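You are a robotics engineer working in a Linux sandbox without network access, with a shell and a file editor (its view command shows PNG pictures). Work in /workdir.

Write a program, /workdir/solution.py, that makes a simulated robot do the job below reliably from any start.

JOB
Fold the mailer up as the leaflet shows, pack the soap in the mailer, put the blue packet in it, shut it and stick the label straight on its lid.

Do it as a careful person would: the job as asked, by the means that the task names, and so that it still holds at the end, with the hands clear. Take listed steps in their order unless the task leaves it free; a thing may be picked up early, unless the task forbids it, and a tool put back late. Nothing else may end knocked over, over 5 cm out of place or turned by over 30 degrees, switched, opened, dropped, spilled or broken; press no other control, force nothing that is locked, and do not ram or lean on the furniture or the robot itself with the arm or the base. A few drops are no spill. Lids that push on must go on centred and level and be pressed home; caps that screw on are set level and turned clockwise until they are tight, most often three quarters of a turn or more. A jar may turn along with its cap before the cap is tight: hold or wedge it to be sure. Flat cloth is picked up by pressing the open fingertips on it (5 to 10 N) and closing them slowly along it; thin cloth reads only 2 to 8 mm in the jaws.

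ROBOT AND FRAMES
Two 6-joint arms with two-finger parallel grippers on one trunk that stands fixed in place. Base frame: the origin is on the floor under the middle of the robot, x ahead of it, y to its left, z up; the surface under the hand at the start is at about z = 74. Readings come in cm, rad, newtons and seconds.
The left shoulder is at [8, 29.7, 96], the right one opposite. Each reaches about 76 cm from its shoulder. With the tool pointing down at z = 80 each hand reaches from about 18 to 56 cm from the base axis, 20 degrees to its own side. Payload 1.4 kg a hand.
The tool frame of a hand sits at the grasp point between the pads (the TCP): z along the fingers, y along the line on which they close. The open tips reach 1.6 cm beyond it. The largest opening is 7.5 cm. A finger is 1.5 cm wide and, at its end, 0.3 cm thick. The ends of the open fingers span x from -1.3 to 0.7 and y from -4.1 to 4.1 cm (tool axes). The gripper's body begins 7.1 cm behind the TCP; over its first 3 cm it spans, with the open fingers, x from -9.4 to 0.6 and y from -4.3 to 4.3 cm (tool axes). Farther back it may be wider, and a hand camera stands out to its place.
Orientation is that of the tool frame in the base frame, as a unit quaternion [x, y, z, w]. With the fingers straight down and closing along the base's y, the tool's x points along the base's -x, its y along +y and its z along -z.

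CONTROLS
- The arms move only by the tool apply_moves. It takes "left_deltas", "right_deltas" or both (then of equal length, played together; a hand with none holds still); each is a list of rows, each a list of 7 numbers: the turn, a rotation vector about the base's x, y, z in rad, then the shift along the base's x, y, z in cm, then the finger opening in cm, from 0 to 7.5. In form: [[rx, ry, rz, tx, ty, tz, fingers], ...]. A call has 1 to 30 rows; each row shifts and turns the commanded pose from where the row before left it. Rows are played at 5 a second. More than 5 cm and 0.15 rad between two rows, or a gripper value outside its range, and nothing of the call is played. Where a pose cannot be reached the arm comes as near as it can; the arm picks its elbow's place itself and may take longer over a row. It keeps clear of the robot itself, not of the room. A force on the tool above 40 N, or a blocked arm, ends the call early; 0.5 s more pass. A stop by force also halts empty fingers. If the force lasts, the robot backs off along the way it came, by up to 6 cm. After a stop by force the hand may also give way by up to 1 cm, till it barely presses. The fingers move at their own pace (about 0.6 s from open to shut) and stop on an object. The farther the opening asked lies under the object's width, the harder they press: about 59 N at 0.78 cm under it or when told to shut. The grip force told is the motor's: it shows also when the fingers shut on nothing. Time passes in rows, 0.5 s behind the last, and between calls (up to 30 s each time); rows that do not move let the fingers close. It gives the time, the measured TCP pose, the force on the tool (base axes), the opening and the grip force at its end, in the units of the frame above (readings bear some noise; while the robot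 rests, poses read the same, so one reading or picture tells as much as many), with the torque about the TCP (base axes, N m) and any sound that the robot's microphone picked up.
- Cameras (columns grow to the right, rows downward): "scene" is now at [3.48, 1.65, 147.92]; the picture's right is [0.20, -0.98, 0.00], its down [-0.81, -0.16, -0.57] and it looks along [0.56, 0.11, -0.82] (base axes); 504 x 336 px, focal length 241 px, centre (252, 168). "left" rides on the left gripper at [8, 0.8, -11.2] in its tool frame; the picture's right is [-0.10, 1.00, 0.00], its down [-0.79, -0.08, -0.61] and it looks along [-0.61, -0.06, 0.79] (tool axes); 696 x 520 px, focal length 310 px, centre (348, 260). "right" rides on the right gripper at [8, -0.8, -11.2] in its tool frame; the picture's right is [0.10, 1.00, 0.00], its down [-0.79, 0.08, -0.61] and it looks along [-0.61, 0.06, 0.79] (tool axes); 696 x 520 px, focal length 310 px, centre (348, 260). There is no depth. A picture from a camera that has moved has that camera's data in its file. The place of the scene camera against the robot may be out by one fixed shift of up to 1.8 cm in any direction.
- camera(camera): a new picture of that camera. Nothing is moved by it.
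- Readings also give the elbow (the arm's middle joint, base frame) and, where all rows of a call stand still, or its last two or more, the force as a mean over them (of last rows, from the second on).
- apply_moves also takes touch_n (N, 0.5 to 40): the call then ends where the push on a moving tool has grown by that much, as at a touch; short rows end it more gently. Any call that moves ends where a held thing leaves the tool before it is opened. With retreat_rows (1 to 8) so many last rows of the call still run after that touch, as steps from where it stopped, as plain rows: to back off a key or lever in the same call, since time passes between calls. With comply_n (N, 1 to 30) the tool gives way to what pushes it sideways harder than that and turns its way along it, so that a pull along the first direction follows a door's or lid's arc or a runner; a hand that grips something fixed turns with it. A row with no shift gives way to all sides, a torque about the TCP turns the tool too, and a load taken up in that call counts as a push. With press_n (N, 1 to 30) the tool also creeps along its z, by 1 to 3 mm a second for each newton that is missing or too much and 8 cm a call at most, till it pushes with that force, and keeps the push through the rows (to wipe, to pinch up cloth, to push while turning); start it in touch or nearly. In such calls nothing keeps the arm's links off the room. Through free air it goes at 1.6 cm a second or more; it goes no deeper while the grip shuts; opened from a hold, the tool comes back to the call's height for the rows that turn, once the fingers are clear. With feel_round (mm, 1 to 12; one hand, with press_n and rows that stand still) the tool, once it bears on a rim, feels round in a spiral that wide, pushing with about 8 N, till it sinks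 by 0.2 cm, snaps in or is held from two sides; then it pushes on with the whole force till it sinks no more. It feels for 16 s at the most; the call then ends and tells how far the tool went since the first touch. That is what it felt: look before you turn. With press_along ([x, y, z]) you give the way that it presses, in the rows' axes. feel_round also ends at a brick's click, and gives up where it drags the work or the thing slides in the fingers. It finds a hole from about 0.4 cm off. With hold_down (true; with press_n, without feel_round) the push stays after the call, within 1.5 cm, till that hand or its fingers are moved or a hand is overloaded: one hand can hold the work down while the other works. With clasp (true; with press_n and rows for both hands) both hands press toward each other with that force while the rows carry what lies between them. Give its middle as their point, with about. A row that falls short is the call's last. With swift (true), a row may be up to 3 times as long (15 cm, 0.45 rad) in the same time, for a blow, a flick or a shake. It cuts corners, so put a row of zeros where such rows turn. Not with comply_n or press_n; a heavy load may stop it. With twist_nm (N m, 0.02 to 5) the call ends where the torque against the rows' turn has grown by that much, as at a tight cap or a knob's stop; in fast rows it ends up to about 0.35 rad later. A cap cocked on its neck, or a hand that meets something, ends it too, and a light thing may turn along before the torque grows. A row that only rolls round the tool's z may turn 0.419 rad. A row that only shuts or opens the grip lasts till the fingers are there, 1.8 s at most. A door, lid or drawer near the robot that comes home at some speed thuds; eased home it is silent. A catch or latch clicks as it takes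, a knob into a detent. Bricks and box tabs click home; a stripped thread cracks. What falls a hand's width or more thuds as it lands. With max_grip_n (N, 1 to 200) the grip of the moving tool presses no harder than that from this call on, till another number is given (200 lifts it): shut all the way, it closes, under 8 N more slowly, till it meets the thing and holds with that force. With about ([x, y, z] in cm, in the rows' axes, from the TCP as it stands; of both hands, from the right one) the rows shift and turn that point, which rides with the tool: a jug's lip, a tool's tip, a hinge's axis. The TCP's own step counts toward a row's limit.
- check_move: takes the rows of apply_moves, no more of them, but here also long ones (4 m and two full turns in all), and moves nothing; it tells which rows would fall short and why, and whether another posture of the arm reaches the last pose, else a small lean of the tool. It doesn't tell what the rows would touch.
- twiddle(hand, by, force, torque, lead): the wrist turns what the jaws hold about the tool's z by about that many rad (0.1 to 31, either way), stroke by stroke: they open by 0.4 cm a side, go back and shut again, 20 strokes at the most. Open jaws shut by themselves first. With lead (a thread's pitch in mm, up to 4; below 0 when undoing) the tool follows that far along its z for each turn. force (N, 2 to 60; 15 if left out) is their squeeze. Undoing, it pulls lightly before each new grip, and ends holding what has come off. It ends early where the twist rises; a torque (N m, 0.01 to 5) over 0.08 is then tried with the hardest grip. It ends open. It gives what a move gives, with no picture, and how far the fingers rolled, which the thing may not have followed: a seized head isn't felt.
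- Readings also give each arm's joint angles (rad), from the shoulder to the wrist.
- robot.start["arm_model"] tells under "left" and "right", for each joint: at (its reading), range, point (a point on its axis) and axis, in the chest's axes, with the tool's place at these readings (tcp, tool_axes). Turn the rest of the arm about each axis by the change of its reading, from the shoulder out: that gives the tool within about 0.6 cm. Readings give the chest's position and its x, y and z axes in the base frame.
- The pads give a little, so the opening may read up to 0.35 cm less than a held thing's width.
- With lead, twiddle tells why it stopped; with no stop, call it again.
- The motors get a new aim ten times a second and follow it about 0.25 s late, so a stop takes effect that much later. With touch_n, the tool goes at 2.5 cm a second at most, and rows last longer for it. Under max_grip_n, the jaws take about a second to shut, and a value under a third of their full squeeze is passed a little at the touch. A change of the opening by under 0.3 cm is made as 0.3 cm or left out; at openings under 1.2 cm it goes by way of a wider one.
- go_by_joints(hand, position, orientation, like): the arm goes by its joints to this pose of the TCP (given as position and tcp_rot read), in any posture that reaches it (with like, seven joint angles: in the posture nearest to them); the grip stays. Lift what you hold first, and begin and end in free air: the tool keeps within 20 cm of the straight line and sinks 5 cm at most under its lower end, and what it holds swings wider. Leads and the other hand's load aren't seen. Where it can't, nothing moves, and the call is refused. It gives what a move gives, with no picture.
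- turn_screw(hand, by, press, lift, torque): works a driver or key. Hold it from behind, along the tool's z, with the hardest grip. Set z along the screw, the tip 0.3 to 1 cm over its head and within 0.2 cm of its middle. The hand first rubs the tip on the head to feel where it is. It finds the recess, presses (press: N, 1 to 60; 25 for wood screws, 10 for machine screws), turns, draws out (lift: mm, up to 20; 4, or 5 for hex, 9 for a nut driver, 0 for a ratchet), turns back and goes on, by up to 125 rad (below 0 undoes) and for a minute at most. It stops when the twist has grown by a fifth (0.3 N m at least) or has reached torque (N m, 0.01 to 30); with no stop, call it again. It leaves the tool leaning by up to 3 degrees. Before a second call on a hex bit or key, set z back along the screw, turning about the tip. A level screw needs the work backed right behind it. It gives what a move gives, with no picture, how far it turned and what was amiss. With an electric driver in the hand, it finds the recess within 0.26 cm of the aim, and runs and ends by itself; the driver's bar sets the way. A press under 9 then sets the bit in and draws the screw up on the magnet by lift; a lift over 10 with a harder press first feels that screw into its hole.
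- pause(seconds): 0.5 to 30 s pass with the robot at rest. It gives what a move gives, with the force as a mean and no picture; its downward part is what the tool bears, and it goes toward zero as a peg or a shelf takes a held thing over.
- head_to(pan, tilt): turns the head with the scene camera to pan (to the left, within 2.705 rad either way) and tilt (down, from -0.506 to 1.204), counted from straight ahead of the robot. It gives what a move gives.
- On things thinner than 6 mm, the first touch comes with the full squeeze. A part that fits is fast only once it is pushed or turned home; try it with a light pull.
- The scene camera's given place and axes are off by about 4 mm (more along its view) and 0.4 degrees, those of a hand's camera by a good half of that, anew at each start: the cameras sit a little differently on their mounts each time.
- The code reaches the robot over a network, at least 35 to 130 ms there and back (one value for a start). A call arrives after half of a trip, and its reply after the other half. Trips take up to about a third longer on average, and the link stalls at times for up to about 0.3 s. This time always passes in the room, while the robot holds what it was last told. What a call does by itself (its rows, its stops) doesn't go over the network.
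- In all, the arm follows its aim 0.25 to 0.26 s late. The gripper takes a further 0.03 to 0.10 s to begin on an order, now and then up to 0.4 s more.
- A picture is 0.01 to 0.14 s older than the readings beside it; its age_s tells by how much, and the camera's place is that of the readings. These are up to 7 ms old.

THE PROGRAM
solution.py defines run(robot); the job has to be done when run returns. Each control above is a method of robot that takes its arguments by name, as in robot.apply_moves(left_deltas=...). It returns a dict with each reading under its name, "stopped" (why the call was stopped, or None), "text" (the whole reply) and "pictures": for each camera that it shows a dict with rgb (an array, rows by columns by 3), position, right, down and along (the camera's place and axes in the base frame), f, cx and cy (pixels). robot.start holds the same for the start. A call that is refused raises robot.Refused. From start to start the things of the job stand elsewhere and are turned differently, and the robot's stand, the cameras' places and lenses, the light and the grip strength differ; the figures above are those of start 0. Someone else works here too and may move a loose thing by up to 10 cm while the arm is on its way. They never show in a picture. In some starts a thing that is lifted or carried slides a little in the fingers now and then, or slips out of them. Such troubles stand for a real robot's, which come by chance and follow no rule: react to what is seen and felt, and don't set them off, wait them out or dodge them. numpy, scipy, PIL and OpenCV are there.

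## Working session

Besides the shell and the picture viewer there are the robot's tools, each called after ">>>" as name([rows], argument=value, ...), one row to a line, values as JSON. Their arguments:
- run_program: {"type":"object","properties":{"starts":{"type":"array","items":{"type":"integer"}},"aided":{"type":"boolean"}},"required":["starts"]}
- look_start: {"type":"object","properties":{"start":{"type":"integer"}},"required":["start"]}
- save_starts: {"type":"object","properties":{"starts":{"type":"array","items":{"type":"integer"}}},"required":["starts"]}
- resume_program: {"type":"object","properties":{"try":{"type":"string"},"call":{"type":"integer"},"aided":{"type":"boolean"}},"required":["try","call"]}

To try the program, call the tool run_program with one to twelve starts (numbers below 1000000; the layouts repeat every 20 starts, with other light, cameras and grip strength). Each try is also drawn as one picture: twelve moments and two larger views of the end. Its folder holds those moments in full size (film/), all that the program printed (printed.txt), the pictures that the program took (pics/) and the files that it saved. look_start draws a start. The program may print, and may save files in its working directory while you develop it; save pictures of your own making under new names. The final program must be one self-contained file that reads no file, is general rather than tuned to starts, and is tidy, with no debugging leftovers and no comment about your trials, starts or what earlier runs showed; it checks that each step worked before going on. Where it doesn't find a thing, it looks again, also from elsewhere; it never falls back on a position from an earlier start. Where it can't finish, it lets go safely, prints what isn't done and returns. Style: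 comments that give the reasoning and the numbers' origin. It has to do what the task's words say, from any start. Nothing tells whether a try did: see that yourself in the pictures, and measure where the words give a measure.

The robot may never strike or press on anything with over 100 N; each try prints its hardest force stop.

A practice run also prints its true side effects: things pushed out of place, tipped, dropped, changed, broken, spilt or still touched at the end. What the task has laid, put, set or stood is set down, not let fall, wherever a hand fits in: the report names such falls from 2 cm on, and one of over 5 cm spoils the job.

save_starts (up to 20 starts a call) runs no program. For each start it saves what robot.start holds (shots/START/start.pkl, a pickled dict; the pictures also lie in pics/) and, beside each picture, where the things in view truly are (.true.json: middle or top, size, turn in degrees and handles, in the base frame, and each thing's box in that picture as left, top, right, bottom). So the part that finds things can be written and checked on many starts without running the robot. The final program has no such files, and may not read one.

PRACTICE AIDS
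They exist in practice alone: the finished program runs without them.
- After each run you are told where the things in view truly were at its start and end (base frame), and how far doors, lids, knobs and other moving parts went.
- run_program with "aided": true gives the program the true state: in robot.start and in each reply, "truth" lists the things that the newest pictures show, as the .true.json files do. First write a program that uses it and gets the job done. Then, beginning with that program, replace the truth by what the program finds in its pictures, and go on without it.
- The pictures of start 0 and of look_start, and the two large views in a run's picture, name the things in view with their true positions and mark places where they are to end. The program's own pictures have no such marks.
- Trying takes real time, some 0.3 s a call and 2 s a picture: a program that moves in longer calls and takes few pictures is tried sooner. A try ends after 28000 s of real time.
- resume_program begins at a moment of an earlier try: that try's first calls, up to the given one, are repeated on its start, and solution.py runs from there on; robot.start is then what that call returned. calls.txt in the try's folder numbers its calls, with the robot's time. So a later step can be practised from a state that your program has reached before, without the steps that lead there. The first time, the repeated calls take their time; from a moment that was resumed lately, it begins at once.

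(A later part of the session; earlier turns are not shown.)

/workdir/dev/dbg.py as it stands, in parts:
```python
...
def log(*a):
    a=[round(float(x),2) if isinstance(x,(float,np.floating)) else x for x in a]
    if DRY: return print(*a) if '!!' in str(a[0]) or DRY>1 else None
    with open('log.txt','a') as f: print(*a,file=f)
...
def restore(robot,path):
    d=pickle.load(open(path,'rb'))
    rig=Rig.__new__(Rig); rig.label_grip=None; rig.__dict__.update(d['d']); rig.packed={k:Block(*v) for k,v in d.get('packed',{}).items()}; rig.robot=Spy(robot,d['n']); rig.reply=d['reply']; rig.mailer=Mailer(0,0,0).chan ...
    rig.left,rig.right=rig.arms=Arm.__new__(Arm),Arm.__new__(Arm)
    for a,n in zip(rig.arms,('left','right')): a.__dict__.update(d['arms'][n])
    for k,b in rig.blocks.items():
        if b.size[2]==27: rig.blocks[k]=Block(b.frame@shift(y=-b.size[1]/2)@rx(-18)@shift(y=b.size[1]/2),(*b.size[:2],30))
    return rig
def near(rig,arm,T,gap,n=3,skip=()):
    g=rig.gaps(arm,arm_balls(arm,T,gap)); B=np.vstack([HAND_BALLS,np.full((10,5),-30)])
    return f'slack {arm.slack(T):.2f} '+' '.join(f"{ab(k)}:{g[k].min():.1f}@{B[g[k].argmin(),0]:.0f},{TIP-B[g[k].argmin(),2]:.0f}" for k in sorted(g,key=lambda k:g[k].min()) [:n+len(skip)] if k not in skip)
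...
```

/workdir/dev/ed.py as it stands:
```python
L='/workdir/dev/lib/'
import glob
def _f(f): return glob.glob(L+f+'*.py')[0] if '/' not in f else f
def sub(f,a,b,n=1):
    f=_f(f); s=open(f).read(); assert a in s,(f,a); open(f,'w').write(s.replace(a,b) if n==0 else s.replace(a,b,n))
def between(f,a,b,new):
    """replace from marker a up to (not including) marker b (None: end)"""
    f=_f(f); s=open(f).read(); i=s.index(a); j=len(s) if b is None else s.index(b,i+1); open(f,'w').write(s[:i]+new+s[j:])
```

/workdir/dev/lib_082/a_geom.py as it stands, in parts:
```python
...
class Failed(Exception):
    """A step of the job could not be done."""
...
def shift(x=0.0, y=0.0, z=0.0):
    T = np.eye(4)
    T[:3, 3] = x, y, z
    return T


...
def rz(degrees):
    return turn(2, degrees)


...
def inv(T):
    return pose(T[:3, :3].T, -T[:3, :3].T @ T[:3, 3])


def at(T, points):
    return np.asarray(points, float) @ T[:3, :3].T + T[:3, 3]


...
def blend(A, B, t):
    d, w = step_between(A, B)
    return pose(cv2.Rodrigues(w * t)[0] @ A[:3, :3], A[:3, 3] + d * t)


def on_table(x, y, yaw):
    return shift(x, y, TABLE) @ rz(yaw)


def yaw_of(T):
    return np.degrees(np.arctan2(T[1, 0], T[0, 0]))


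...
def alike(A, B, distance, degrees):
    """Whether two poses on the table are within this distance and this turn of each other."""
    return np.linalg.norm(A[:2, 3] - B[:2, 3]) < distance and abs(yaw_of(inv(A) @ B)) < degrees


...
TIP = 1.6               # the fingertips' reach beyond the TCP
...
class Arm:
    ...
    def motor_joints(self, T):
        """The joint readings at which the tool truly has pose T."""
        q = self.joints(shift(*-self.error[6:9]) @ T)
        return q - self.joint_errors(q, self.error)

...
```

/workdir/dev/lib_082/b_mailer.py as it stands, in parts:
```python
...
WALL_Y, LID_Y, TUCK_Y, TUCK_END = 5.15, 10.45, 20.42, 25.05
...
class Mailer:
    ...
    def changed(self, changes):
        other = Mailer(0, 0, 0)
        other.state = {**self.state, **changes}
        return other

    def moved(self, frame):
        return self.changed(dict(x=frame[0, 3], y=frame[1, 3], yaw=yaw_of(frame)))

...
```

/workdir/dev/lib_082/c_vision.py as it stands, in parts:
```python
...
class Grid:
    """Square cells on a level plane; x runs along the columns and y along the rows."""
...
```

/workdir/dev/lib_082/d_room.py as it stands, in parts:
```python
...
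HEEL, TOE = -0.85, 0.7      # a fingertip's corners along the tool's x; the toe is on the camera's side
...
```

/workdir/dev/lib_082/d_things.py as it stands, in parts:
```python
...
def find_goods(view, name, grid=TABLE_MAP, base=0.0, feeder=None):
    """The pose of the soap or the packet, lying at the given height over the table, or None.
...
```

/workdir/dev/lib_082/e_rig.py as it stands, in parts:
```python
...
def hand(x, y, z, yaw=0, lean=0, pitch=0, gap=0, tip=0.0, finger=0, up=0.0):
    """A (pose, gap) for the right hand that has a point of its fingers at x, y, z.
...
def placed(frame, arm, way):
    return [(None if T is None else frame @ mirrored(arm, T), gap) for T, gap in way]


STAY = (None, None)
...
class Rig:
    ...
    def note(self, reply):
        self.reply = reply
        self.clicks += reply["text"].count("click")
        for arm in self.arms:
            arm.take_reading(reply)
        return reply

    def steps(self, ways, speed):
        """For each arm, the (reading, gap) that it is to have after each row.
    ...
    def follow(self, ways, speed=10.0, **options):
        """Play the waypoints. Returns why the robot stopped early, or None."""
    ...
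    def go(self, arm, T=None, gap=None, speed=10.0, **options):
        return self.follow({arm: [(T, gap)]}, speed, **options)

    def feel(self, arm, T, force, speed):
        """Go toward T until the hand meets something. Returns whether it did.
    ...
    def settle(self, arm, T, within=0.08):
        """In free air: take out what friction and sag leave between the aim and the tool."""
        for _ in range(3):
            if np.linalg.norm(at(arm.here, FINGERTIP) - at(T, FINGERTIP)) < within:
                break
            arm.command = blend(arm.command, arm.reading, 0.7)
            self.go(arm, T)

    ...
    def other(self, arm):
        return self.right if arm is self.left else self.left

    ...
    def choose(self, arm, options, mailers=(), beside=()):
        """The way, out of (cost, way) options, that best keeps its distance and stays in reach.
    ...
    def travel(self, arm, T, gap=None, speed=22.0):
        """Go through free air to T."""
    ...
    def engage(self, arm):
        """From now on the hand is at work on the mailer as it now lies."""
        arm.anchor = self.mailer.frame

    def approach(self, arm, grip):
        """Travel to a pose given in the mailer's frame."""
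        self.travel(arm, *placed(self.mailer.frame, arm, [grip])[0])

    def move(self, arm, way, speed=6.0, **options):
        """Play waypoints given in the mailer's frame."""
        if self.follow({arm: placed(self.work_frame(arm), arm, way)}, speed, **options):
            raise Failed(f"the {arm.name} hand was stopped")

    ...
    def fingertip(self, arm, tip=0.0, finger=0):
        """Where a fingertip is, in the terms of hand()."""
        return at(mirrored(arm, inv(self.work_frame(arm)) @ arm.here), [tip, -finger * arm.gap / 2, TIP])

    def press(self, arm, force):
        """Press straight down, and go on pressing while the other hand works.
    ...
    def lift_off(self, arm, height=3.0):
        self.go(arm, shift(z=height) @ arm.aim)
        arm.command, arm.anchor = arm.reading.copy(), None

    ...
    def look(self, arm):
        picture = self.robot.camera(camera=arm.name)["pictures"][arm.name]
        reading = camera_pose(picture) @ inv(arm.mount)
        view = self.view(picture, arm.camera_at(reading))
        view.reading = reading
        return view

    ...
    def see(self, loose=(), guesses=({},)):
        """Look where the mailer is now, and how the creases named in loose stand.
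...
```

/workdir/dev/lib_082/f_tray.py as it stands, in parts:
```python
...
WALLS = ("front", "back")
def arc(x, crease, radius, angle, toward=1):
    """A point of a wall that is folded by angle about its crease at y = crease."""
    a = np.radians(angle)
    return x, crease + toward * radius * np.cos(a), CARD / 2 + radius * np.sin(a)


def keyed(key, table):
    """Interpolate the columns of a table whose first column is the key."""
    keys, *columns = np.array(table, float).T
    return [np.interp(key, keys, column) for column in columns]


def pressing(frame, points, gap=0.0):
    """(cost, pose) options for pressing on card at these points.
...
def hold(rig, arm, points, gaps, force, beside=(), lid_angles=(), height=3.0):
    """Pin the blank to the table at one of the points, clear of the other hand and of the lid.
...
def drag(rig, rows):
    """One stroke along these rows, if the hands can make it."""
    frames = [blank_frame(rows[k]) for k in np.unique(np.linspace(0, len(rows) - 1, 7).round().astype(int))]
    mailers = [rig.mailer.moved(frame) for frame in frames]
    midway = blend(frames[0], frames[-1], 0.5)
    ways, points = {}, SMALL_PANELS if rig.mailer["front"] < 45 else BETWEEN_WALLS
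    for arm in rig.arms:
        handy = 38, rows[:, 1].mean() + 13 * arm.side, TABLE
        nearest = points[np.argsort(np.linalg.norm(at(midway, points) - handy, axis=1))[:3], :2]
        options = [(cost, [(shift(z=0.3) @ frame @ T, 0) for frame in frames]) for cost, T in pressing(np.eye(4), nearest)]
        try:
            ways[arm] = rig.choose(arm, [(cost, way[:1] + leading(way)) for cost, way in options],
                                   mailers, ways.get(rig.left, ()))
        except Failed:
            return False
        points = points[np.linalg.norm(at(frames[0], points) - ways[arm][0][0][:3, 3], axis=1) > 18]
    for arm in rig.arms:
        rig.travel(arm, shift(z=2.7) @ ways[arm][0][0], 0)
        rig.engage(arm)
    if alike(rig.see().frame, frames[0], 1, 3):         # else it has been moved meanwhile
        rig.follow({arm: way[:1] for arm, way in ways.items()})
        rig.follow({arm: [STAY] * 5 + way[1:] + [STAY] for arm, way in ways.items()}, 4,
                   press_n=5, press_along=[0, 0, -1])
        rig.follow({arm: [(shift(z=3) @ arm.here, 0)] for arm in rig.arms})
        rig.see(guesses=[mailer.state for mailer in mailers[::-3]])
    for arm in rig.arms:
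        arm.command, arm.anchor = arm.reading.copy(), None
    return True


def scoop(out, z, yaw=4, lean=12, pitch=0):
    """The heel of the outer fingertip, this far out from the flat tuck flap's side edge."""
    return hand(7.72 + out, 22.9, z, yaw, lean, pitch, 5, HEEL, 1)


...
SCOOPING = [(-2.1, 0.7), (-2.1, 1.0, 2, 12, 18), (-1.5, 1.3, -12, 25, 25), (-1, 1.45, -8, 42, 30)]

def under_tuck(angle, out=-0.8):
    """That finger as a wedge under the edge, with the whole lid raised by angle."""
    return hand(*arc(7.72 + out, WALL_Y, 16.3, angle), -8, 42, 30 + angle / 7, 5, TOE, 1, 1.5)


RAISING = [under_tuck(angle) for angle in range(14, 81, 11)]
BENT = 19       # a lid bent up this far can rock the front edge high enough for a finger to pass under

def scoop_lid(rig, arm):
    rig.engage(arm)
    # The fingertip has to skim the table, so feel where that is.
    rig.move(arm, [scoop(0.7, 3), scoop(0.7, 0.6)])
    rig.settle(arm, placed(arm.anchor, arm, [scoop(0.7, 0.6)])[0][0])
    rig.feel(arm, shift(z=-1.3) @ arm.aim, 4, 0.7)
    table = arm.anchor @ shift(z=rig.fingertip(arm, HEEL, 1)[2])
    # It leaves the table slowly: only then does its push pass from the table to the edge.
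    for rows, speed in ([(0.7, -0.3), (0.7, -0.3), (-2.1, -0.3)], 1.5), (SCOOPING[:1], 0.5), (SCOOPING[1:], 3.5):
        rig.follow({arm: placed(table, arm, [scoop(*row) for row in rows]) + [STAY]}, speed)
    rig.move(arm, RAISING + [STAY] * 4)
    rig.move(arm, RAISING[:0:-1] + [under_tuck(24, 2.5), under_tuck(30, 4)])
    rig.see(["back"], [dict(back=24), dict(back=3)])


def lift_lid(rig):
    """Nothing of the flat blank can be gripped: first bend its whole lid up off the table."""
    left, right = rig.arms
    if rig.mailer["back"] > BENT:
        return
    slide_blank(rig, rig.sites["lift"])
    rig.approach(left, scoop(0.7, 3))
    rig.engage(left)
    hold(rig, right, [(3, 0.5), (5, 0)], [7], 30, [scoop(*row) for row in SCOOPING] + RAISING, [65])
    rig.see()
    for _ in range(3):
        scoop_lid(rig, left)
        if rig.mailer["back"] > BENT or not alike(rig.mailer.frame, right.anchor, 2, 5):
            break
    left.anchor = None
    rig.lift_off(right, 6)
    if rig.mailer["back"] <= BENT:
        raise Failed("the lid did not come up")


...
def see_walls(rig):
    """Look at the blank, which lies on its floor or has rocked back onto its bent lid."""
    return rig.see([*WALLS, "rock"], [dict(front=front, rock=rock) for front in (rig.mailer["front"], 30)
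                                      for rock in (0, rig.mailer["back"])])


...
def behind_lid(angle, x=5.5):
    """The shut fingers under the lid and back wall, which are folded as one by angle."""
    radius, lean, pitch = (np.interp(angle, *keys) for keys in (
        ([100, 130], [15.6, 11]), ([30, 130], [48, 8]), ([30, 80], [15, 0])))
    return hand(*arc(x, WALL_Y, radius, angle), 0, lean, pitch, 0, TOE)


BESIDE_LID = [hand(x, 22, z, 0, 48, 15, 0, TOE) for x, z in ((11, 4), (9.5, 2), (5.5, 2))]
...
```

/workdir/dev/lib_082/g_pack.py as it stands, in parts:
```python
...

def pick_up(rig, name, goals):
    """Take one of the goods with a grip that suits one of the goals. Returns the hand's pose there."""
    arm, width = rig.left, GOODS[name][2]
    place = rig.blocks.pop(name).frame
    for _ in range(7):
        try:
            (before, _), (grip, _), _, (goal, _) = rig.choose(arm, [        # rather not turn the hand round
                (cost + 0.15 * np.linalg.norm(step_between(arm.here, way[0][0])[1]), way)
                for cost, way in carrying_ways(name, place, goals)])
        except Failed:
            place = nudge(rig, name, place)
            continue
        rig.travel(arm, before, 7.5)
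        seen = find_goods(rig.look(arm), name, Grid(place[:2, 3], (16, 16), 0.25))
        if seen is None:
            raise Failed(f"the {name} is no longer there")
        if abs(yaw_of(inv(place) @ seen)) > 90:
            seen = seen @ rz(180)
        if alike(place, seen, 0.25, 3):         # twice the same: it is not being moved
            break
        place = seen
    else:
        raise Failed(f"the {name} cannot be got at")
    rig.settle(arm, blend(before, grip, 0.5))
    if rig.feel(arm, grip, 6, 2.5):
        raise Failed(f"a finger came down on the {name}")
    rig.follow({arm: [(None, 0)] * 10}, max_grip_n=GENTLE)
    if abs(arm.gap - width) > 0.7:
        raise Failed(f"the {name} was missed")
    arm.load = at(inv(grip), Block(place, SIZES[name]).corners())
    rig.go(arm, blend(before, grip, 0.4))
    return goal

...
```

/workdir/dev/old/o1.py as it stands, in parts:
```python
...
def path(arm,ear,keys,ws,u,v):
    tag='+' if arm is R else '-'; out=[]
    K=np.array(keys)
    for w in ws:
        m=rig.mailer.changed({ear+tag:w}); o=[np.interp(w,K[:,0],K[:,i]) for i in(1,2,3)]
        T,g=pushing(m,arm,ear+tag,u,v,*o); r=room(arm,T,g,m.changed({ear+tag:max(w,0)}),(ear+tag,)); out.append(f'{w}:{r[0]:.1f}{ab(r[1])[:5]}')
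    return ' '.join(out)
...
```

```bash
cd /workdir && cat > dev/x4.py <<'E'
def xback(rig):
    left, right = rig.arms
    see_walls(rig)
    rig.approach(left, BESIDE_LID[0]); rig.engage(left)
    hold(rig, right, XP, XG, XF, [behind_lid(angle) for angle in (60, 90, 120, 148)], range(60, 141, 10), 3 + 0.12 * rig.mailer["rock"])
    log('X hold',right.gap,[rig.fingertip(right,c,f) for f in(1,-1) for c in(TOE,HEEL)])
    rig.see(WALLS); rig.engage(left)
    rig.move(left, BESIDE_LID,8)
    for a in range(28,149,10):
        rig.move(left,[behind_lid(a)],8); log('X',a,rig.fingertip(right,TOE,1),rig.fingertip(right,TOE,-1))
STEPS=STEPS[:3]+(('x',xback),)
E
dev/rs 82:111:3 "$(cat dev/x4.py)" "TRIES=1" "XP=[(17.5,0),(17.5,-1.5)];XG=[4.5,2.5];XF=25"
```

```text
082_start111 171
```

>>> resume_program(try="082_start111", call=171, aided=true)

```text
start 111: the program ran to its end; ended at 412 s after 25 calls; force stops 1, the hardest at 40 N; side effects: none; picture: runs/083_start111/film.png
truly, at the start (base frame, cm): mailer middle [41.8, -10.1, 74.1], turned -33.0 degrees; soap middle [51.7, 29.8, 74.9], turned 121.0 degrees; mailer inside top [42.0, -9.8, 74.3], turned -33.0 degrees; blue packet middle [29.4, 7.4, 74.8], turned 67.0 degrees; label middle [36.6, -40.2, 81.5], turned -60.0 degrees; mailer front wall middle [37.5, -16.6, 74.1], turned to 0.0 degrees (shut 90.0, open 0.0); mailer left front ear middle [28.2, -10.3, 74.1], turned to -0.0 degrees (shut 90.0, open 0.0); mailer right front ear middle [46.9, -22.7, 74.1], turned to -0.0 degrees (shut 90.0, open 0.0); mailer left outer wall middle [31.7, -3.5, 74.1], turned to -0.0 degrees (shut 90.0, open 0.0); mailer left back ear middle [36.6, 2.5, 74.1], turned to 0.0 degrees (shut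 90.0, open 0.0); mailer left lid wing middle [41.8, 8.4, 74.1], turned to 0.0 degrees (shut 90.0, open 0.0); mailer right outer wall middle [51.8, -16.7, 74.1], turned to -0.0 degrees (shut 90.0, open 0.0); mailer left wall top middle [29.2, -1.9, 74.1], turned to -0.0 degrees (shut 90.0, open 0.0); label feeder middle [40.6, -37.9, 77.7], turned -60.0 degrees; mailer left inner wall middle [26.8, -0.3, 74.1], turned to -0.0 degrees (shut 90.0, open 0.0); mailer back wall middle [46.1, -3.6, 74.1], turned to -0.0 degrees (shut 90.0, open 0.0)
truly, at the end (base frame, cm): mailer middle [22.9, 4.0, 74.2], turned -63.0 degrees; soap middle [28.9, 34.6, 74.9], turned 90.0 degrees; mailer inside top [23.2, 4.2, 74.3], turned -63.0 degrees; blue packet middle [51.7, 37.6, 74.8], turned 0.0 degrees; label middle [36.6, -40.2, 81.5], turned -60.0 degrees; folded red t-shirt middle [41.9, 55.5, 77.1], turned -89.0 degrees; folded red t-shirt middle [42.2, 55.9, 75.0], turned -91.0 degrees; label feeder middle [40.6, -37.9, 77.7], turned -60.0 degrees; mailer left lid wing middle [30.5, 19.1, 80.2], turned to 0.0 degrees (shut 90.0, open 0.0); bottle cap middle [38.7, -80.5, 75.1], turned 90.0 degrees; mailer left inner wall middle [14.8, 20.0, 74.2], turned to 0.1 degrees (shut 90.0, open 0.0); mailer left back ear middle [24.3, 17.2, 75.6], turned to 0.0 degrees (shut 90.0, open 0.0); mailer left wall top middle [16.1, 17.4, 74.2], turned to 0.1 degrees (shut 90.0, open 0.0); mailer left outer wall middle [17.5, 14.7, 74.2], turned to 0.0 degrees (shut 90.0, open 0.0); mailer tuck flap middle [40.2, 12.7, 84.4], turned to 0.7 degrees (shut 90.0, open 0.0)
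truly, parts that move: mailer front wall turns from 90 (shut) to 0 (open) degrees: 0 at the start, 0 to 142.7 on the way, 84.3 at the end; mailer left front ear turns from 90 (shut) to 0 (open) degrees: -0 at the start, -13.2 to -0 on the way, -1.3 at the end; mailer right front ear turns from 90 (shut) to 0 (open) degrees: -0 at the start, -13.2 to -0 on the way, -1.2 at the end; mailer left outer wall turns from 90 (shut) to 0 (open) degrees: -0 at the start, -0 to 0.6 on the way, 0 at the end; mailer left back ear turns from 90 (shut) to 0 (open) degrees: 0 at the start, 0 to 0 on the way, 0 at the end; mailer left lid wing turns from 90 (shut) to 0 (open) degrees: 0 at the start, 0 to 0 on the way, 0 at the end; mailer right outer wall turns from 90 (shut) to 0 (open) degrees: -0 at the start, -0 to 2.8 on the way, 0 at the end; mailer left wall top turns from 90 (shut) to 0 (open) degrees: -0 at the start, -0 to 0.1 on the way, 0.1 at the end
```

```bash
cd /workdir && tail -n +8 runs/083_start111/log.txt | cut -c1-170
```

```text
380 hold:11 press R F-0,-0,6 |
382 hold:11 press R e-0.3,0.0,-0.4 F1,-2,22 |
384 hold:11 press R e-0.3,0.0,-0.5 F2,-2,25 |
X hold 4.48 [array([19.02, -3.43,  0.16]), array([20.12, -2.35,  0.28]), array([15.88, -0.23,  0.16]), array([16.98,  0.85,  0.29])]
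   SEE xback:6 182s x=32.7(-0.2) y=5.0(-0.0) yaw=-95(+0.1) front=89(+5) back=22 mis=0.000 0s | label=36.6,-40.2,81.5,-60,0
386 xback:7 move L |
387 xback:9 move L | tilt=4 z=0.8 side+=2 back=32
X 28 [19.02 -3.43  0.16] [15.88 -0.23  0.16]
388 xback:9 move L e0.2,-0.1,-0.4 | tilt=6 z=1.1 lid=2 back=37
X 38 [19.01 -3.43  0.16] [15.88 -0.23  0.16]
390 xback:9 move L | back=45
X 48 [19.02 -3.44  0.16] [15.88 -0.24  0.16]
391 xback:9 move L | rim+=2 lid=6 back=53
X 58 [19.02 -3.44  0.16] [15.88 -0.24  0.16]
392 xback:9 move L e0.5,-0.1,-0.2 | back=61
X 68 [19.02 -3.44  0.15] [15.88 -0.24  0.15]
393 xback:9 move L e0.6,0.0,-0.2 | lid=9 back=69
X 78 [19.02 -3.44  0.15] [15.88 -0.24  0.15]
394 xback:9 move L e0.4,0.1,-0.2 F4,0,-0 | back=80
X 88 [19.02 -3.44  0.15] [15.88 -0.24  0.15]
   TEXT stopped in row 2 (right hand): the force on the tool passed its limit at 40 N (the readings are from after the stop); the commanded pose is now the measured one
395 xback:9 move L | x=22.9 y=4.0 yaw=-63 tilt=0 z=0.1 rim+=-0 side+=0 lid=3 back=54
!! TROUBLE 3 the left hand was stopped ['xback', 'move'] x=22.9 y=4.0 yaw=-63.3 back=54 front=85 lid=3
396 let_go:12 follow L |
400 let_go:17 follow L | back=35 lid=1
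403 let_go:17 follow R |
407 let_go:21 rest L |
412 let_go:21 rest R | feeder=40.6,-37.9,77.7,-60,0
GAVE UP
```

```bash
cd /workdir && sed -i "s/log('X',a,rig.fingertip(right,TOE,1),rig.fingertip(right,TOE,-1))/log('X',a,rig.fingertip(right,TOE,1),right.force,rig.reply['right_wrist_torque'],round(truth(rig.reply).get('yaw',0),1))/; s/range(28,149,10)/[28,38,48,58,68,78,83,88,91,94,97,100,108,118,128,138,148]/" dev/x4.py && dev/rs 82:111:3 "$(cat dev/x4.py)" "TRIES=1" "XP=[(17.5,0),(17.5,-1.5)];XG=[4.5,2.5];XF=25"; grep -h -B1 -A1 "fold_back.*move" runs/062_*/log.txt | grep -A1 "passed its limit" | cut -c1-150
```

```text
082_start111 171
```

>>> resume_program(try="082_start111", call=171, aided=true)

```text
start 111: the program ran to its end; ended at 403 s after 29 calls; force stops 0; side effects: pk box lid is still touched; pk box right inner is still touched; picture: runs/084_start111/film.png
truly, at the start (base frame, cm): mailer middle [41.8, -10.1, 74.1], turned -33.0 degrees; soap middle [51.7, 29.8, 74.9], turned 121.0 degrees; mailer inside top [42.0, -9.8, 74.3], turned -33.0 degrees; blue packet middle [29.4, 7.4, 74.8], turned 67.0 degrees; label middle [36.6, -40.2, 81.5], turned -60.0 degrees; mailer front wall middle [37.5, -16.6, 74.1], turned to 0.0 degrees (shut 90.0, open 0.0); mailer left front ear middle [28.2, -10.3, 74.1], turned to -0.0 degrees (shut 90.0, open 0.0); mailer right front ear middle [46.9, -22.7, 74.1], turned to -0.0 degrees (shut 90.0, open 0.0); mailer left outer wall middle [31.7, -3.5, 74.1], turned to -0.0 degrees (shut 90.0, open 0.0); mailer left back ear middle [36.6, 2.5, 74.1], turned to 0.0 degrees (shut 90.0, open 0.0); mailer left lid wing middle [41.8, 8.4, 74.1], turned to 0.0 degrees (shut 90.0,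 open 0.0); mailer right outer wall middle [51.8, -16.7, 74.1], turned to -0.0 degrees (shut 90.0, open 0.0); mailer left wall top middle [29.2, -1.9, 74.1], turned to -0.0 degrees (shut 90.0, open 0.0); label feeder middle [40.6, -37.9, 77.7], turned -60.0 degrees; mailer left inner wall middle [26.8, -0.3, 74.1], turned to -0.0 degrees (shut 90.0, open 0.0); mailer back wall middle [46.1, -3.6, 74.1], turned to -0.0 degrees (shut 90.0, open 0.0)
truly, at the end (base frame, cm): mailer middle [32.8, 5.1, 74.2], turned -95.0 degrees; soap middle [28.9, 34.6, 74.9], turned 90.0 degrees; mailer inside top [33.2, 5.0, 74.3], turned -95.0 degrees; blue packet middle [51.7, 37.6, 74.8], turned 0.0 degrees; label middle [36.6, -40.2, 81.5], turned -60.0 degrees; mailer right inner wall middle [31.3, -12.7, 74.2], turned to 0.2 degrees (shut 90.0, open 0.0); mailer right wall top middle [31.5, -9.9, 74.2], turned to -0.2 degrees (shut 90.0, open 0.0); mailer left lid wing middle [30.2, 15.4, 79.8], turned to 0.0 degrees (shut 90.0, open 0.0); mailer lid middle [29.4, 5.4, 79.8], turned to 16.4 degrees (shut 90.0, open 0.0); mailer right outer wall middle [31.8, -6.9, 74.2], turned to -0.0 degrees (shut 90.0, open 0.0); mailer right front ear middle [26.4, -5.7, 76.6], turned to -1.2 degrees (shut 90.0, open 0.0); mailer right back ear middle [35.2, -6.4, 75.9], turned to -3.7 degrees (shut 90.0, open 0.0); mailer right lid wing middle [28.5, -4.7, 79.8], turned to 0.0 degrees (shut 90.0, open 0.0); mailer tuck flap middle [22.9, 5.9, 82.9], turned to -0.7 degrees (shut 90.0, open 0.0); mailer back wall middle [35.9, 4.8, 75.9], turned to 138.3 degrees (shut 90.0, open 0.0); mailer left back ear middle [37.0, 16.0, 75.9], turned to -3.4 degrees (shut 90.0, open 0.0)
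truly, parts that move: mailer front wall turns from 90 (shut) to 0 (open) degrees: 0 at the start, 0 to 84.9 on the way, 84.7 at the end; mailer left front ear turns from 90 (shut) to 0 (open) degrees: -0 at the start, -1.3 to -0 on the way, -1.2 at the end; mailer right front ear turns from 90 (shut) to 0 (open) degrees: -0 at the start, -1.3 to -0 on the way, -1.2 at the end; mailer left outer wall turns from 90 (shut) to 0 (open) degrees: -0 at the start, -0 to 0.6 on the way, 0.6 at the end; mailer left back ear turns from 90 (shut) to 0 (open) degrees: 0 at the start, -3.4 to 0 on the way, -3.4 at the end; mailer left lid wing turns from 90 (shut) to 0 (open) degrees: 0 at the start, 0 to 0 on the way, 0 at the end; mailer right outer wall turns from 90 (shut) to 0 (open) degrees: -0 at the start, -0.4 to 2.7 on the way, -0 at the end; mailer left wall top turns from 90 (shut) to 0 (open) degrees: -0 at the start, -0 to -0 on the way, -0 at the end
```

```bash
cd /workdir && grep -E "^X|TEXT|TROUBLE" runs/084_start111/log.txt | cut -c1-330
```

```text
X hold 4.48 [array([19.08, -3.4 ,  0.15]), array([20.18, -2.32,  0.28]), array([15.94, -0.2 ,  0.17]), array([17.04,  0.88,  0.3 ])]
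X 28 [19.08 -3.4   0.15] [ 2.1 -2.5 25.5] [-0.3, 0.46, 0.07] -95.0
X 38 [19.08 -3.41  0.15] [ 1.5 -2.  25.6] [-0.33, 0.44, 0.05] -95.0
X 48 [19.08 -3.41  0.15] [ 1.8 -2.9 24. ] [-0.29, 0.44, 0.04] -95.0
X 58 [19.08 -3.41  0.15] [ 0.8 -2.3 24.6] [-0.3, 0.43, 0.05] -95.0
X 68 [19.08 -3.41  0.15] [ 2.4 -2.7 24.7] [-0.29, 0.43, 0.06] -95.0
X 78 [19.08 -3.38  0.15] [ 1.8 -1.6 24.1] [-0.31, 0.44, 0.07] -95.0
X 83 [19.08 -3.37  0.15] [ 2.2 -2.3 25.6] [-0.35, 0.46, 0.08] -95.0
X 88 [19.08 -3.38  0.15] [ 1.1 -1.6 25.1] [-0.33, 0.44, 0.06] -95.0
X 91 [19.08 -3.38  0.15] [ 2.  -1.7 24.7] [-0.32, 0.42, 0.11] -95.0
X 94 [19.08 -3.38  0.15] [ 2.7 -2.3 24.4] [-0.33, 0.42, 0.07] -94.9
X 97 [19.08 -3.38  0.15] [ 2.2 -1.1 24.8] [-0.3, 0.43, 0.05] -94.8
X 100 [19.08 -3.38  0.15] [ 3.1 -3.1 25.7] [-0.34, 0.51, 0.09] -94.7
X 108 [19.08 -3.39  0.15] [ 2.1 -2.2 24.4] [-0.31, 0.45, 0.07] -94.8
X 118 [19.08 -3.39  0.15] [ 2.2 -1.7 24.6] [-0.29, 0.46, 0.06] -94.8
X 128 [19.08 -3.39  0.15] [ 3.1 -3.2 24.8] [-0.35, 0.47, 0.09] -94.8
X 138 [19.08 -3.39  0.15] [ 1.7 -1.  24.5] [-0.33, 0.43, 0.05] -94.7
X 148 [19.08 -3.39  0.15] [ 1.9 -3.1 23.8] [-0.32, 0.44, 0.07] -94.7
```

```bash
cd /workdir && grep -n "rig.press(" dev/lib/*.py && python3 - <<'E'
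import sys; sys.path.insert(0,'dev')
from ed import *
between('e_',"    def press(self, arm, force):","    def lift_off(",'''    def press(self, arm, force):
        """Press straight down, and go on pressing while the other hand works. The arm gives 1 cm under 60 N."""
        for _ in range(8):
            if arm.force[2] > force - 2:
                break
            if self.follow({arm: [(shift(z=(arm.force[2] - force) / 80) @ arm.aim, None), STAY]}, 1):
                raise Failed(f"the {arm.name} hand was stopped as it pressed")
        self.engage(arm)

''')
E
sed -i "s/\[28,38,48,58,68,78,83,88,91,94,97,100,108,118,128,138,148\]/range(28,149,10)/" dev/x4.py; dev/rs 82:111:3 "$(cat dev/x4.py)" "TRIES=1" "XP=[(17.5,0),(17.5,-1.5)];XG=[4.5,2.5];XF=22"
```

```text
dev/lib/f_tray.py:42:    rig.press(arm, force)
dev/lib/g_pack.py:353:    rig.press(left, 7)
082_start111 171
```

>>> resume_program(try="082_start111", call=171, aided=true)

```text
start 111: the program ran to its end; ended at 402 s after 29 calls; force stops 0; side effects: pk box lid is still touched; pk box right inner is still touched; picture: runs/085_start111/film.png
truly, at the start (base frame, cm): mailer middle [41.8, -10.1, 74.1], turned -33.0 degrees; soap middle [51.7, 29.8, 74.9], turned 121.0 degrees; mailer inside top [42.0, -9.8, 74.3], turned -33.0 degrees; blue packet middle [29.4, 7.4, 74.8], turned 67.0 degrees; label middle [36.6, -40.2, 81.5], turned -60.0 degrees; mailer front wall middle [37.5, -16.6, 74.1], turned to 0.0 degrees (shut 90.0, open 0.0); mailer left front ear middle [28.2, -10.3, 74.1], turned to -0.0 degrees (shut 90.0, open 0.0); mailer right front ear middle [46.9, -22.7, 74.1], turned to -0.0 degrees (shut 90.0, open 0.0); mailer left outer wall middle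 [31.7, -3.5, 74.1], turned to -0.0 degrees (shut 90.0, open 0.0); mailer left back ear middle [36.6, 2.5, 74.1], turned to 0.0 degrees (shut 90.0, open 0.0); mailer left lid wing middle [41.8, 8.4, 74.1], turned to 0.0 degrees (shut 90.0, open 0.0); mailer right outer wall middle [51.8, -16.7, 74.1], turned to -0.0 degrees (shut 90.0, open 0.0); mailer left wall top middle [29.2, -1.9, 74.1], turned to -0.0 degrees (shut 90.0, open 0.0); label feeder middle [40.6, -37.9, 77.7], turned -60.0 degrees; mailer left inner wall middle [26.8, -0.3, 74.1], turned to -0.0 degrees (shut 90.0, open 0.0); mailer back wall middle [46.1, -3.6, 74.1], turned to -0.0 degrees (shut 90.0, open 0.0)
truly, at the end (base frame, cm): mailer middle [32.9, 5.1, 74.2], turned -95.0 degrees; soap middle [28.9, 34.6, 74.9], turned 90.0 degrees; blue packet middle [51.7, 37.6, 74.8], turned 0.0 degrees; label middle [36.6, -40.2, 81.5], turned -60.0 degrees; mailer right inner wall middle [31.3, -12.8, 74.1], turned to 0.2 degrees (shut 90.0, open 0.0); mailer right wall top middle [31.6, -9.9, 74.2], turned to -0.2 degrees (shut 90.0, open 0.0); mailer left lid wing middle [30.3, 15.4, 79.8], turned to 0.0 degrees (shut 90.0, open 0.0); mailer lid middle [29.5, 5.3, 79.8], turned to 16.5 degrees (shut 90.0, open 0.0); mailer right outer wall middle [31.8, -6.9, 74.2], turned to -0.0 degrees (shut 90.0, open 0.0); mailer right front ear middle [26.5, -5.7, 76.6], turned to -1.2 degrees (shut 90.0, open 0.0); mailer right back ear middle [35.2, -6.4, 75.9], turned to -3.8 degrees (shut 90.0, open 0.0); mailer right lid wing middle [28.6, -4.7, 79.8], turned to 0.0 degrees (shut 90.0, open 0.0); mailer tuck flap middle [22.9, 5.9, 82.8], turned to -0.7 degrees (shut 90.0, open 0.0); mailer back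 wall middle [36.0, 4.8, 75.9], turned to 138.7 degrees (shut 90.0, open 0.0); mailer left back ear middle [37.2, 15.9, 75.9], turned to -3.5 degrees (shut 90.0, open 0.0); mailer left outer wall middle [33.9, 17.0, 74.2], turned to 0.0 degrees (shut 90.0, open 0.0)
truly, parts that move: mailer front wall turns from 90 (shut) to 0 (open) degrees: 0 at the start, 0 to 84.9 on the way, 84.7 at the end; mailer left front ear turns from 90 (shut) to 0 (open) degrees: -0 at the start, -1.3 to -0 on the way, -1.2 at the end; mailer right front ear turns from 90 (shut) to 0 (open) degrees: -0 at the start, -1.3 to -0 on the way, -1.2 at the end; mailer left outer wall turns from 90 (shut) to 0 (open) degrees: -0 at the start, -0 to 0.6 on the way, 0 at the end; mailer left back ear turns from 90 (shut) to 0 (open) degrees: 0 at the start, -3.5 to 0 on the way, -3.5 at the end; mailer left lid wing turns from 90 (shut) to 0 (open) degrees: 0 at the start, 0 to 0 on the way, 0 at the end; mailer right outer wall turns from 90 (shut) to 0 (open) degrees: -0 at the start, -0 to 2.7 on the way, -0 at the end; mailer left wall top turns from 90 (shut) to 0 (open) degrees: -0 at the start, -0 to -0 on the way, -0 at the end
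```

```bash
cd /workdir && grep -E "^X|TEXT|TROUBLE|press" runs/085_start111/log.txt | cut -c1-200
```

```text
380 hold:11 press R |
381 hold:11 press R F0,-1,8 |
382 hold:11 press R F1,-0,12 |
383 hold:11 press R e-0.2,-0.0,0.4 F0,-1,18 |
384 hold:11 press R e-0.2,-0.0,0.5 F1,-2,18 |
385 hold:11 press R e-0.2,-0.0,0.5 F1,-1,18 |
386 hold:11 press R e-0.2,-0.0,0.5 F0,-2,22 |
X hold 4.48 [array([19.06, -3.32,  0.17]), array([20.16, -2.24,  0.29]), array([15.92, -0.13,  0.17]), array([17.02,  0.95,  0.29])]
X 28 [19.06 -3.33  0.17] [ 1.8 -1.7 20.5] [-0.26, 0.32, 0.06] -95.0
X 38 [19.05 -3.34  0.17] [ 1.5 -1.7 21.3] [-0.24, 0.37, 0.09] -95.0
X 48 [19.05 -3.34  0.17] [ 1.2 -1.3 21.6] [-0.25, 0.37, 0.06] -95.0
X 58 [19.04 -3.34  0.17] [ 1.5 -1.6 22. ] [-0.22, 0.34, 0.06] -95.0
X 68 [19.05 -3.34  0.17] [ 0.4 -1.5 21.5] [-0.2, 0.36, 0.08] -95.0
X 78 [19.05 -3.34  0.17] [ 1.2 -2.4 21.3] [-0.24, 0.34, 0.06] -95.0
X 88 [19.04 -3.34  0.17] [ 2.3 -3.  22. ] [-0.22, 0.4, 0.05] -95.0
X 98 [19.04 -3.34  0.17] [ 2.5 -2.4 21.1] [-0.25, 0.32, 0.1] -94.9
X 108 [19.05 -3.35  0.17] [ 1.7 -1.5 21.7] [-0.26, 0.38, 0.13] -95.0
X 118 [19.05 -3.35  0.17] [ 2.1 -2.9 21.8] [-0.22, 0.4, 0.1] -95.1
X 128 [19.05 -3.35  0.17] [ 1. -2. 21.] [-0.25, 0.41, 0.07] -95.1
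X 138 [19.04 -3.34  0.17] [ 1.7 -1.3 21.2] [-0.25, 0.4, 0.01] -94.9
X 148 [19.04 -3.34  0.17] [ 2.  -1.4 22. ] [-0.22, 0.37, 0.1] -94.9
```

```bash
cd /workdir && python3 - <<'E'
import sys; sys.path.insert(0,'dev')
from ed import *
sub('e_',"""        for _ in range(8):
            if arm.force[2] > force - 2:""","""        for _ in range(10):
            if arm.force[2] > force - 2:""")
sub('g_',"rig.press(left, 7)","rig.press(left, 11)")
between('f_',"def under_tuck(","RAISING =",'''def under_tuck(angle, out=-0.8):
    """That finger under the edge, with the whole lid raised by angle. It turns to face the rising lid."""
    yaw, pitch = keyed(angle, [(20, -8, 30), (70, 12, 20)])
    return hand(*arc(7.72 + out, WALL_Y, 16.3, angle), yaw, 42, pitch, 5, TOE, 1, 1.5)


''')
sub('f_',"BENT = 19 ","BENT = 18 ")
s=open('dev/lib/g_pack.py').read()
a=s.index('''        rig.travel(arm, before, 7.5)
        seen = find_goods'''); b=s.index("    if rig.feel(arm, grip, 6, 2.5):")
s=s[:a]+'''        rig.travel(arm, before, 7.5)
        seen = sight(rig, name, place)
        if alike(place, seen, 0.25, 3):
            rig.settle(arm, blend(before, grip, 0.5))
            seen = sight(rig, name, place)      # it may have been moved meanwhile
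            if alike(place, seen, 0.6, 5):
                break
            rig.go(arm, before)
        place = seen
    else:
        raise Failed(f"the {name} cannot be got at")
'''+s[b:]
s=s.replace('''def pick_up(rig, name, goals):''','''def sight(rig, name, place):
    """Where the left hand's camera sees one of the goods, which last lay at place."""
    seen = find_goods(rig.look(rig.left), name, Grid(place[:2, 3], (16, 16), 0.25))
    if seen is None:
        raise Failed(f"the {name} is no longer there")
    return seen @ rz(180) if abs(yaw_of(inv(place) @ seen)) > 90 else seen


def pick_up(rig, name, goals):''')
open('dev/lib/g_pack.py','w').write(s)
E
dev/mk.sh; python3 - <<'E'
import sys; sys.path.insert(0,'/workdir/dev')
from vv import *
class Rb: start={}; Refused=Exception
for st in (113,100,108):
  rig=restore(Rb,f'runs/082_start{st}/keep_2.pkl'); F=rig.sites['lift']
  for a in (14,36,58,80):
    rig.mailer=rig.mailer.moved(F).changed(dict(back=a-10,lid=8))
    for T,g in placed(F,rig.left,[under_tuck(a)]): print(st,a,near(rig,rig.left,T,g,3))
E
dev/rs 82:113:2 "TRIES=1" "UNTIL=3"
```

```text
113 14 slack 0.74 tuck:-0.1@1,0 lid:1.3@0,1 wing-:1.5@0,1
113 36 slack 0.75 tuck:-0.2@-1,1 lid:1.0@1,0 wing-:1.3@0,1
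113 58 slack 0.78 tuck:-0.3@-1,1 lid:0.4@1,0 wing-:1.1@0,1
113 80 slack 0.71 tuck:-0.4@-1,2 lid:0.3@0,0 wing-:1.0@-0,1
100 14 slack 0.78 tuck:-0.1@1,0 lid:1.3@0,1 wing-:1.5@0,1
100 36 slack 0.79 tuck:-0.2@-1,1 lid:1.0@1,0 wing-:1.3@0,1
100 58 slack 0.81 tuck:-0.3@-1,1 lid:0.4@1,0 wing-:1.1@0,1
100 80 slack 0.74 tuck:-0.4@-1,2 lid:0.3@0,0 wing-:1.0@-0,1
108 14 slack 0.57 tuck:-0.1@1,0 lid:1.3@0,1 wing-:1.5@0,1
108 36 slack 0.58 tuck:-0.2@-1,1 lid:1.0@1,0 wing-:1.3@0,1
108 58 slack 0.62 tuck:-0.3@-1,1 lid:0.4@1,0 wing-:1.1@0,1
108 80 slack 0.58 tuck:-0.4@-1,2 lid:0.3@0,0 wing-:1.0@-0,1
082_start113 43
```

>>> resume_program(try="082_start113", call=43, aided=true)

```text
start 113: the program ran to its end; ended at 197 s after 53 calls; force stops 0; side effects: none; picture: runs/086_start113/film.png
truly, at the start (base frame, cm): mailer middle [37.9, 12.6, 74.1], turned -71.0 degrees; soap middle [28.6, 44.7, 74.9], turned -161.0 degrees; mailer inside top [38.2, 12.8, 74.3], turned -71.0 degrees; blue packet middle [45.7, 39.8, 74.8], turned -179.0 degrees; label middle [32.6, -28.8, 81.5], turned -79.0 degrees; label feeder middle [37.1, -27.9, 77.7], turned -79.0 degrees; mailer left wall top middle [32.9, 26.8, 74.1], turned to -0.0 degrees (shut 90.0, open 0.0); mailer left inner wall middle [31.9, 29.5, 74.1], turned to -0.0 degrees (shut 90.0, open 0.0); mailer left outer wall middle [33.9, 23.9, 74.1], turned to -0.0 degrees (shut 90.0, open 0.0); mailer left front ear middle [26.9, 20.7, 74.1], turned to -0.0 degrees (shut 90.0, open 0.0); mailer left back ear middle [41.4, 25.7, 74.1], turned to 0.0 degrees (shut 90.0, open 0.0); mailer front wall middle [30.5, 10.1, 74.1], turned to 0.0 degrees (shut 90.0, open 0.0); mailer back wall middle [45.2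, 15.2, 74.1], turned to -0.0 degrees (shut 90.0, open 0.0); mailer left lid wing middle [49.2, 27.3, 74.1], turned to 0.0 degrees (shut 90.0, open 0.0); mailer lid middle [52.4, 17.7, 74.1], turned to -0.0 degrees (shut 90.0, open 0.0); bottle cap middle [38.7, -65.5, 75.1], turned 90.0 degrees
truly, at the end (base frame, cm): mailer middle [33.5, 5.3, 74.1], turned -68.0 degrees; soap middle [28.6, 44.7, 74.9], turned -161.0 degrees; mailer inside top [33.9, 5.5, 74.3], turned -68.0 degrees; blue packet middle [45.7, 39.8, 74.8], turned -179.0 degrees; label middle [32.6, -28.8, 81.5], turned -79.0 degrees; bottle cap middle [38.7, -65.5, 75.1], turned 90.0 degrees; folded red t-shirt middle [41.9, 70.5, 77.1], turned -89.0 degrees; label feeder middle [37.1, -27.9, 77.7], turned -79.0 degrees; folded red t-shirt middle [42.2, 70.9, 75.0], turned -91.0 degrees; refill bottle middle [47.7, -71.5, 80.9], turned 4.0 degrees; mailer left inner wall middle [26.8, 21.9, 74.2], turned to -0.0 degrees (shut 90.0, open 0.0); mailer left wall top middle [27.9, 19.2, 74.2], turned to 0.0 degrees (shut 90.0, open 0.0); refill bottle middle [47.7, -80.0, 80.9], turned -90.0 degrees; mailer left outer wall middle [29.0, 16.5, 74.2], turned to 0.0 degrees (shut 90.0, open 0.0); refill bottle middle [56.2, -71.5, 80.9], turned 51.0 degrees; mailer left back ear middle [36.4, 18.6, 74.2], turned to 0.0 degrees (shut 90.0, open 0.0)
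truly, parts that move: mailer left wall top turns from 90 (shut) to 0 (open) degrees: -0 at the start, -0 to -0 on the way, 0 at the end; mailer left inner wall turns from 90 (shut) to 0 (open) degrees: -0 at the start, -0 to -0 on the way, -0 at the end; mailer left outer wall turns from 90 (shut) to 0 (open) degrees: -0 at the start, -0 to -0 on the way, 0 at the end; mailer left front ear turns from 90 (shut) to 0 (open) degrees: -0 at the start, -0 to -0 on the way, 0 at the end; mailer left back ear turns from 90 (shut) to 0 (open) degrees: 0 at the start, 0 to 0 on the way, 0 at the end; mailer front wall turns from 90 (shut) to 0 (open) degrees: 0 at the start, 0 to 0 on the way, 0 at the end; mailer back wall turns from 90 (shut) to 0 (open) degrees: -0 at the start, -0 to -0 on the way, -0 at the end; mailer left lid wing turns from 90 (shut) to 0 (open) degrees: 0 at the start, 0 to 0 on the way, 0 at the end
```

```bash
cd /workdir && grep -E "scoop_lid:(9|1)|TEXT|TROUBLE|press|DONE|fold_back:1" runs/086_start113/log.txt | cut -c1-150
```

```text
115 hold:11 press R |
116 hold:11 press R F-0,-0,4 |
117 hold:11 press R e0.0,-0.0,0.6 F0,-2,12 |
118 hold:11 press R e-0.0,-0.0,0.8 F-0,-2,12 |
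119 hold:11 press R e-0.1,-0.0,0.9 F-1,-4,17 |
120 hold:11 press R e-0.1,-0.0,1.1 F1,-1,19 |
121 hold:11 press R e-0.1,-0.0,1.2 F0,-1,20 |
122 hold:11 press R e-0.1,-0.0,1.3 F2,-2,22 |
123 hold:11 press R e-0.1,-0.0,1.3 F0,-2,25 |
124 hold:11 press R e-0.1,-0.0,1.4 F1,-2,24 |
133 scoop_lid:9 follow L e-1.2,1.4,0.1 F-3,5,5 |
136 scoop_lid:9 follow L | yaw=-64
143 scoop_lid:9 follow L |
148 scoop_lid:10 move L |
153 scoop_lid:11 move L |
   SEE scoop_lid:12 79s,80r x=33.9(+0.4) y=5.1(-0.4) yaw=-65(-0.6) back=-1(-1) mis=0.000 0s |
166 scoop_lid:9 follow L e-1.0,1.5,0.1 F-2,4,5 |
170 scoop_lid:9 follow L | y=5.3 yaw=-68
176 scoop_lid:9 follow L |
182 scoop_lid:10 move L |
186 scoop_lid:11 move L |
   SEE scoop_lid:12 92s,93r x=33.9(+0.4) y=4.9(-0.4) yaw=-69(-0.6) back=-1(-1) mis=0.000 0s |
!! TROUBLE 2 the lid did not come up ['fold_front', 'lift_lid'] x=33.6 y=5.3 yaw=-67.9
```

```bash
cd /workdir && grep -E "hold:1|lift_lid:(9|15)" runs/082_start113/log.txt | head -6 | cut -c1-150; grep -E "hold:(9|10)|lift_lid:(9|15)" runs/086_start113/log.txt | head -6 | cut -c1-150; python3 - <<'E'
import sys; sys.path.insert(0,'/workdir/dev')
from vv import *
class Rb: start={}; Refused=Exception
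for st in (113,100,108,101,104,110):
  rig=restore(Rb,f'runs/082_start{st}/keep_2.pkl'); F=rig.sites['lift'] if st!=113 else on_table(34,5.3,-60.6)
  rig.mailer=rig.mailer.moved(F)
  options = [(1.5 * cost, [(T, 7)]) for cost, T in pressing(rig.mailer.frame, [(3, 0.5), (5, 0)], 7)]
  (T,g),=rig.choose(rig.right,options,[rig.mailer.changed(dict(back=65))],placed(F,rig.left,[scoop(*row) for row in SCOOPING] + RAISING))
  print(st,at(inv(F)@T,[[TOE,3.5,TIP],[TOE,-3.5,TIP],[-4.4,0,-16.6]]).ravel(),rig.right.motor_joints(T))
E
```

```text
115 hold:10 go R |
117 hold:11 press R e0.2,-0.1,-0.4 F0,-1,8 |
119 hold:11 press R e0.1,-0.0,-0.6 F-2,-3,19 |
121 hold:11 press R e0.1,-0.2,-0.9 F-5,-5,29 |
   SEE lift_lid:9 62s x=34.2(+0.6) y=5.4(-0.4) yaw=-61(-0.5) mis=0.001 0s |
217 lift_lid:15 lift_off R e0.0,-0.1,-2.4 |
112 hold:9 travel R |
113 hold:10 go R |
   SEE lift_lid:9 69s x=34.1(+0.6) y=5.3(-0.5) yaw=-60(-0.5) mis=0.001 0s |
188 lift_lid:15 lift_off R e-0.0,0.0,1.6 |
113 [ 4.09  3.38  0.3   5.91 -3.38  0.3   8.06  0.82 18.93] [0.72 0.83 1.53 0.75 1.63 1.55]
100 [ 4.09  3.38  0.3   5.91 -3.38  0.3   8.06  0.82 18.93] [0.72 0.86 1.48 0.75 1.69 1.47]
108 [ 4.09  3.38  0.3   5.91 -3.38  0.3   6.16  0.31 19.16] [0.75 0.74 1.69 0.67 1.74 1.47]
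101 [ 4.09  3.38  0.3   5.91 -3.38  0.3   8.06  0.82 18.93] [0.78 0.83 1.52 0.78 1.7  1.56]
104 [ 4.09  3.38  0.3   5.91 -3.38  0.3   8.06  0.82 18.93] [0.76 0.93 1.35 0.91 1.67 1.69]
110 [ 4.09  3.38  0.3   5.91 -3.38  0.3   8.06  0.82 18.93] [0.74 0.83 1.55 0.79 1.68 1.54]
```

```bash
cd /workdir && grep -h "TEXT" runs/086_start113/log.txt runs/082_start113/log.txt | head -3 | cut -c1-300; python3 - <<'E'
import sys; sys.path.insert(0,'dev')
from ed import *
sub('e_','''            for arm in self.arms:
                if stopped and f"({arm.name} hand)" in stopped and arm not in steps:
                    steps[arm] = [(arm.command, arm.gap_command)] * len(steps[self.other(arm)])
''','''            for arm in self.arms:
                if stopped and arm not in steps:        # a stop makes both hands aim at where they are
                    steps[arm] = [(arm.command, arm.gap_command)] * len(steps[self.other(arm)])
''')
sub('f_',"""    # It leaves the table slowly""","""    rig.press(rig.other(arm), 30)       # anew, for a stop ends the other hand's push too
    # It leaves the table slowly""")
sub('f_',"[7], 30, [scoop(*row)","[7], 12, [scoop(*row)")
sub('f_',"""    rig.see()
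    for _ in range(3):
        scoop_lid(rig, left)
        if rig.mailer["back"] > BENT or not alike(rig.mailer.frame, right.anchor, 2, 5):""","""    pinned = rig.see().frame
    for _ in range(3):
        scoop_lid(rig, left)
        if rig.mailer["back"] > BENT or not alike(rig.mailer.frame, pinned, 2, 5):""")
sub('e_',"""        for _ in range(10):
            if arm.force[2] > force - 2:""","""        for _ in range(12):
            if arm.force[2] > force - 2:""")
sub('e_',"(arm.force[2] - force) / 80","(arm.force[2] - force - 3) / 70")
sub('e_',"The arm gives 1 cm under 60 N.","The arm gives 1 cm under 20 to 60 N.")
E
dev/rs 82:113:2 "TRIES=1" "UNTIL=3"
```

```text
082_start113 43
```

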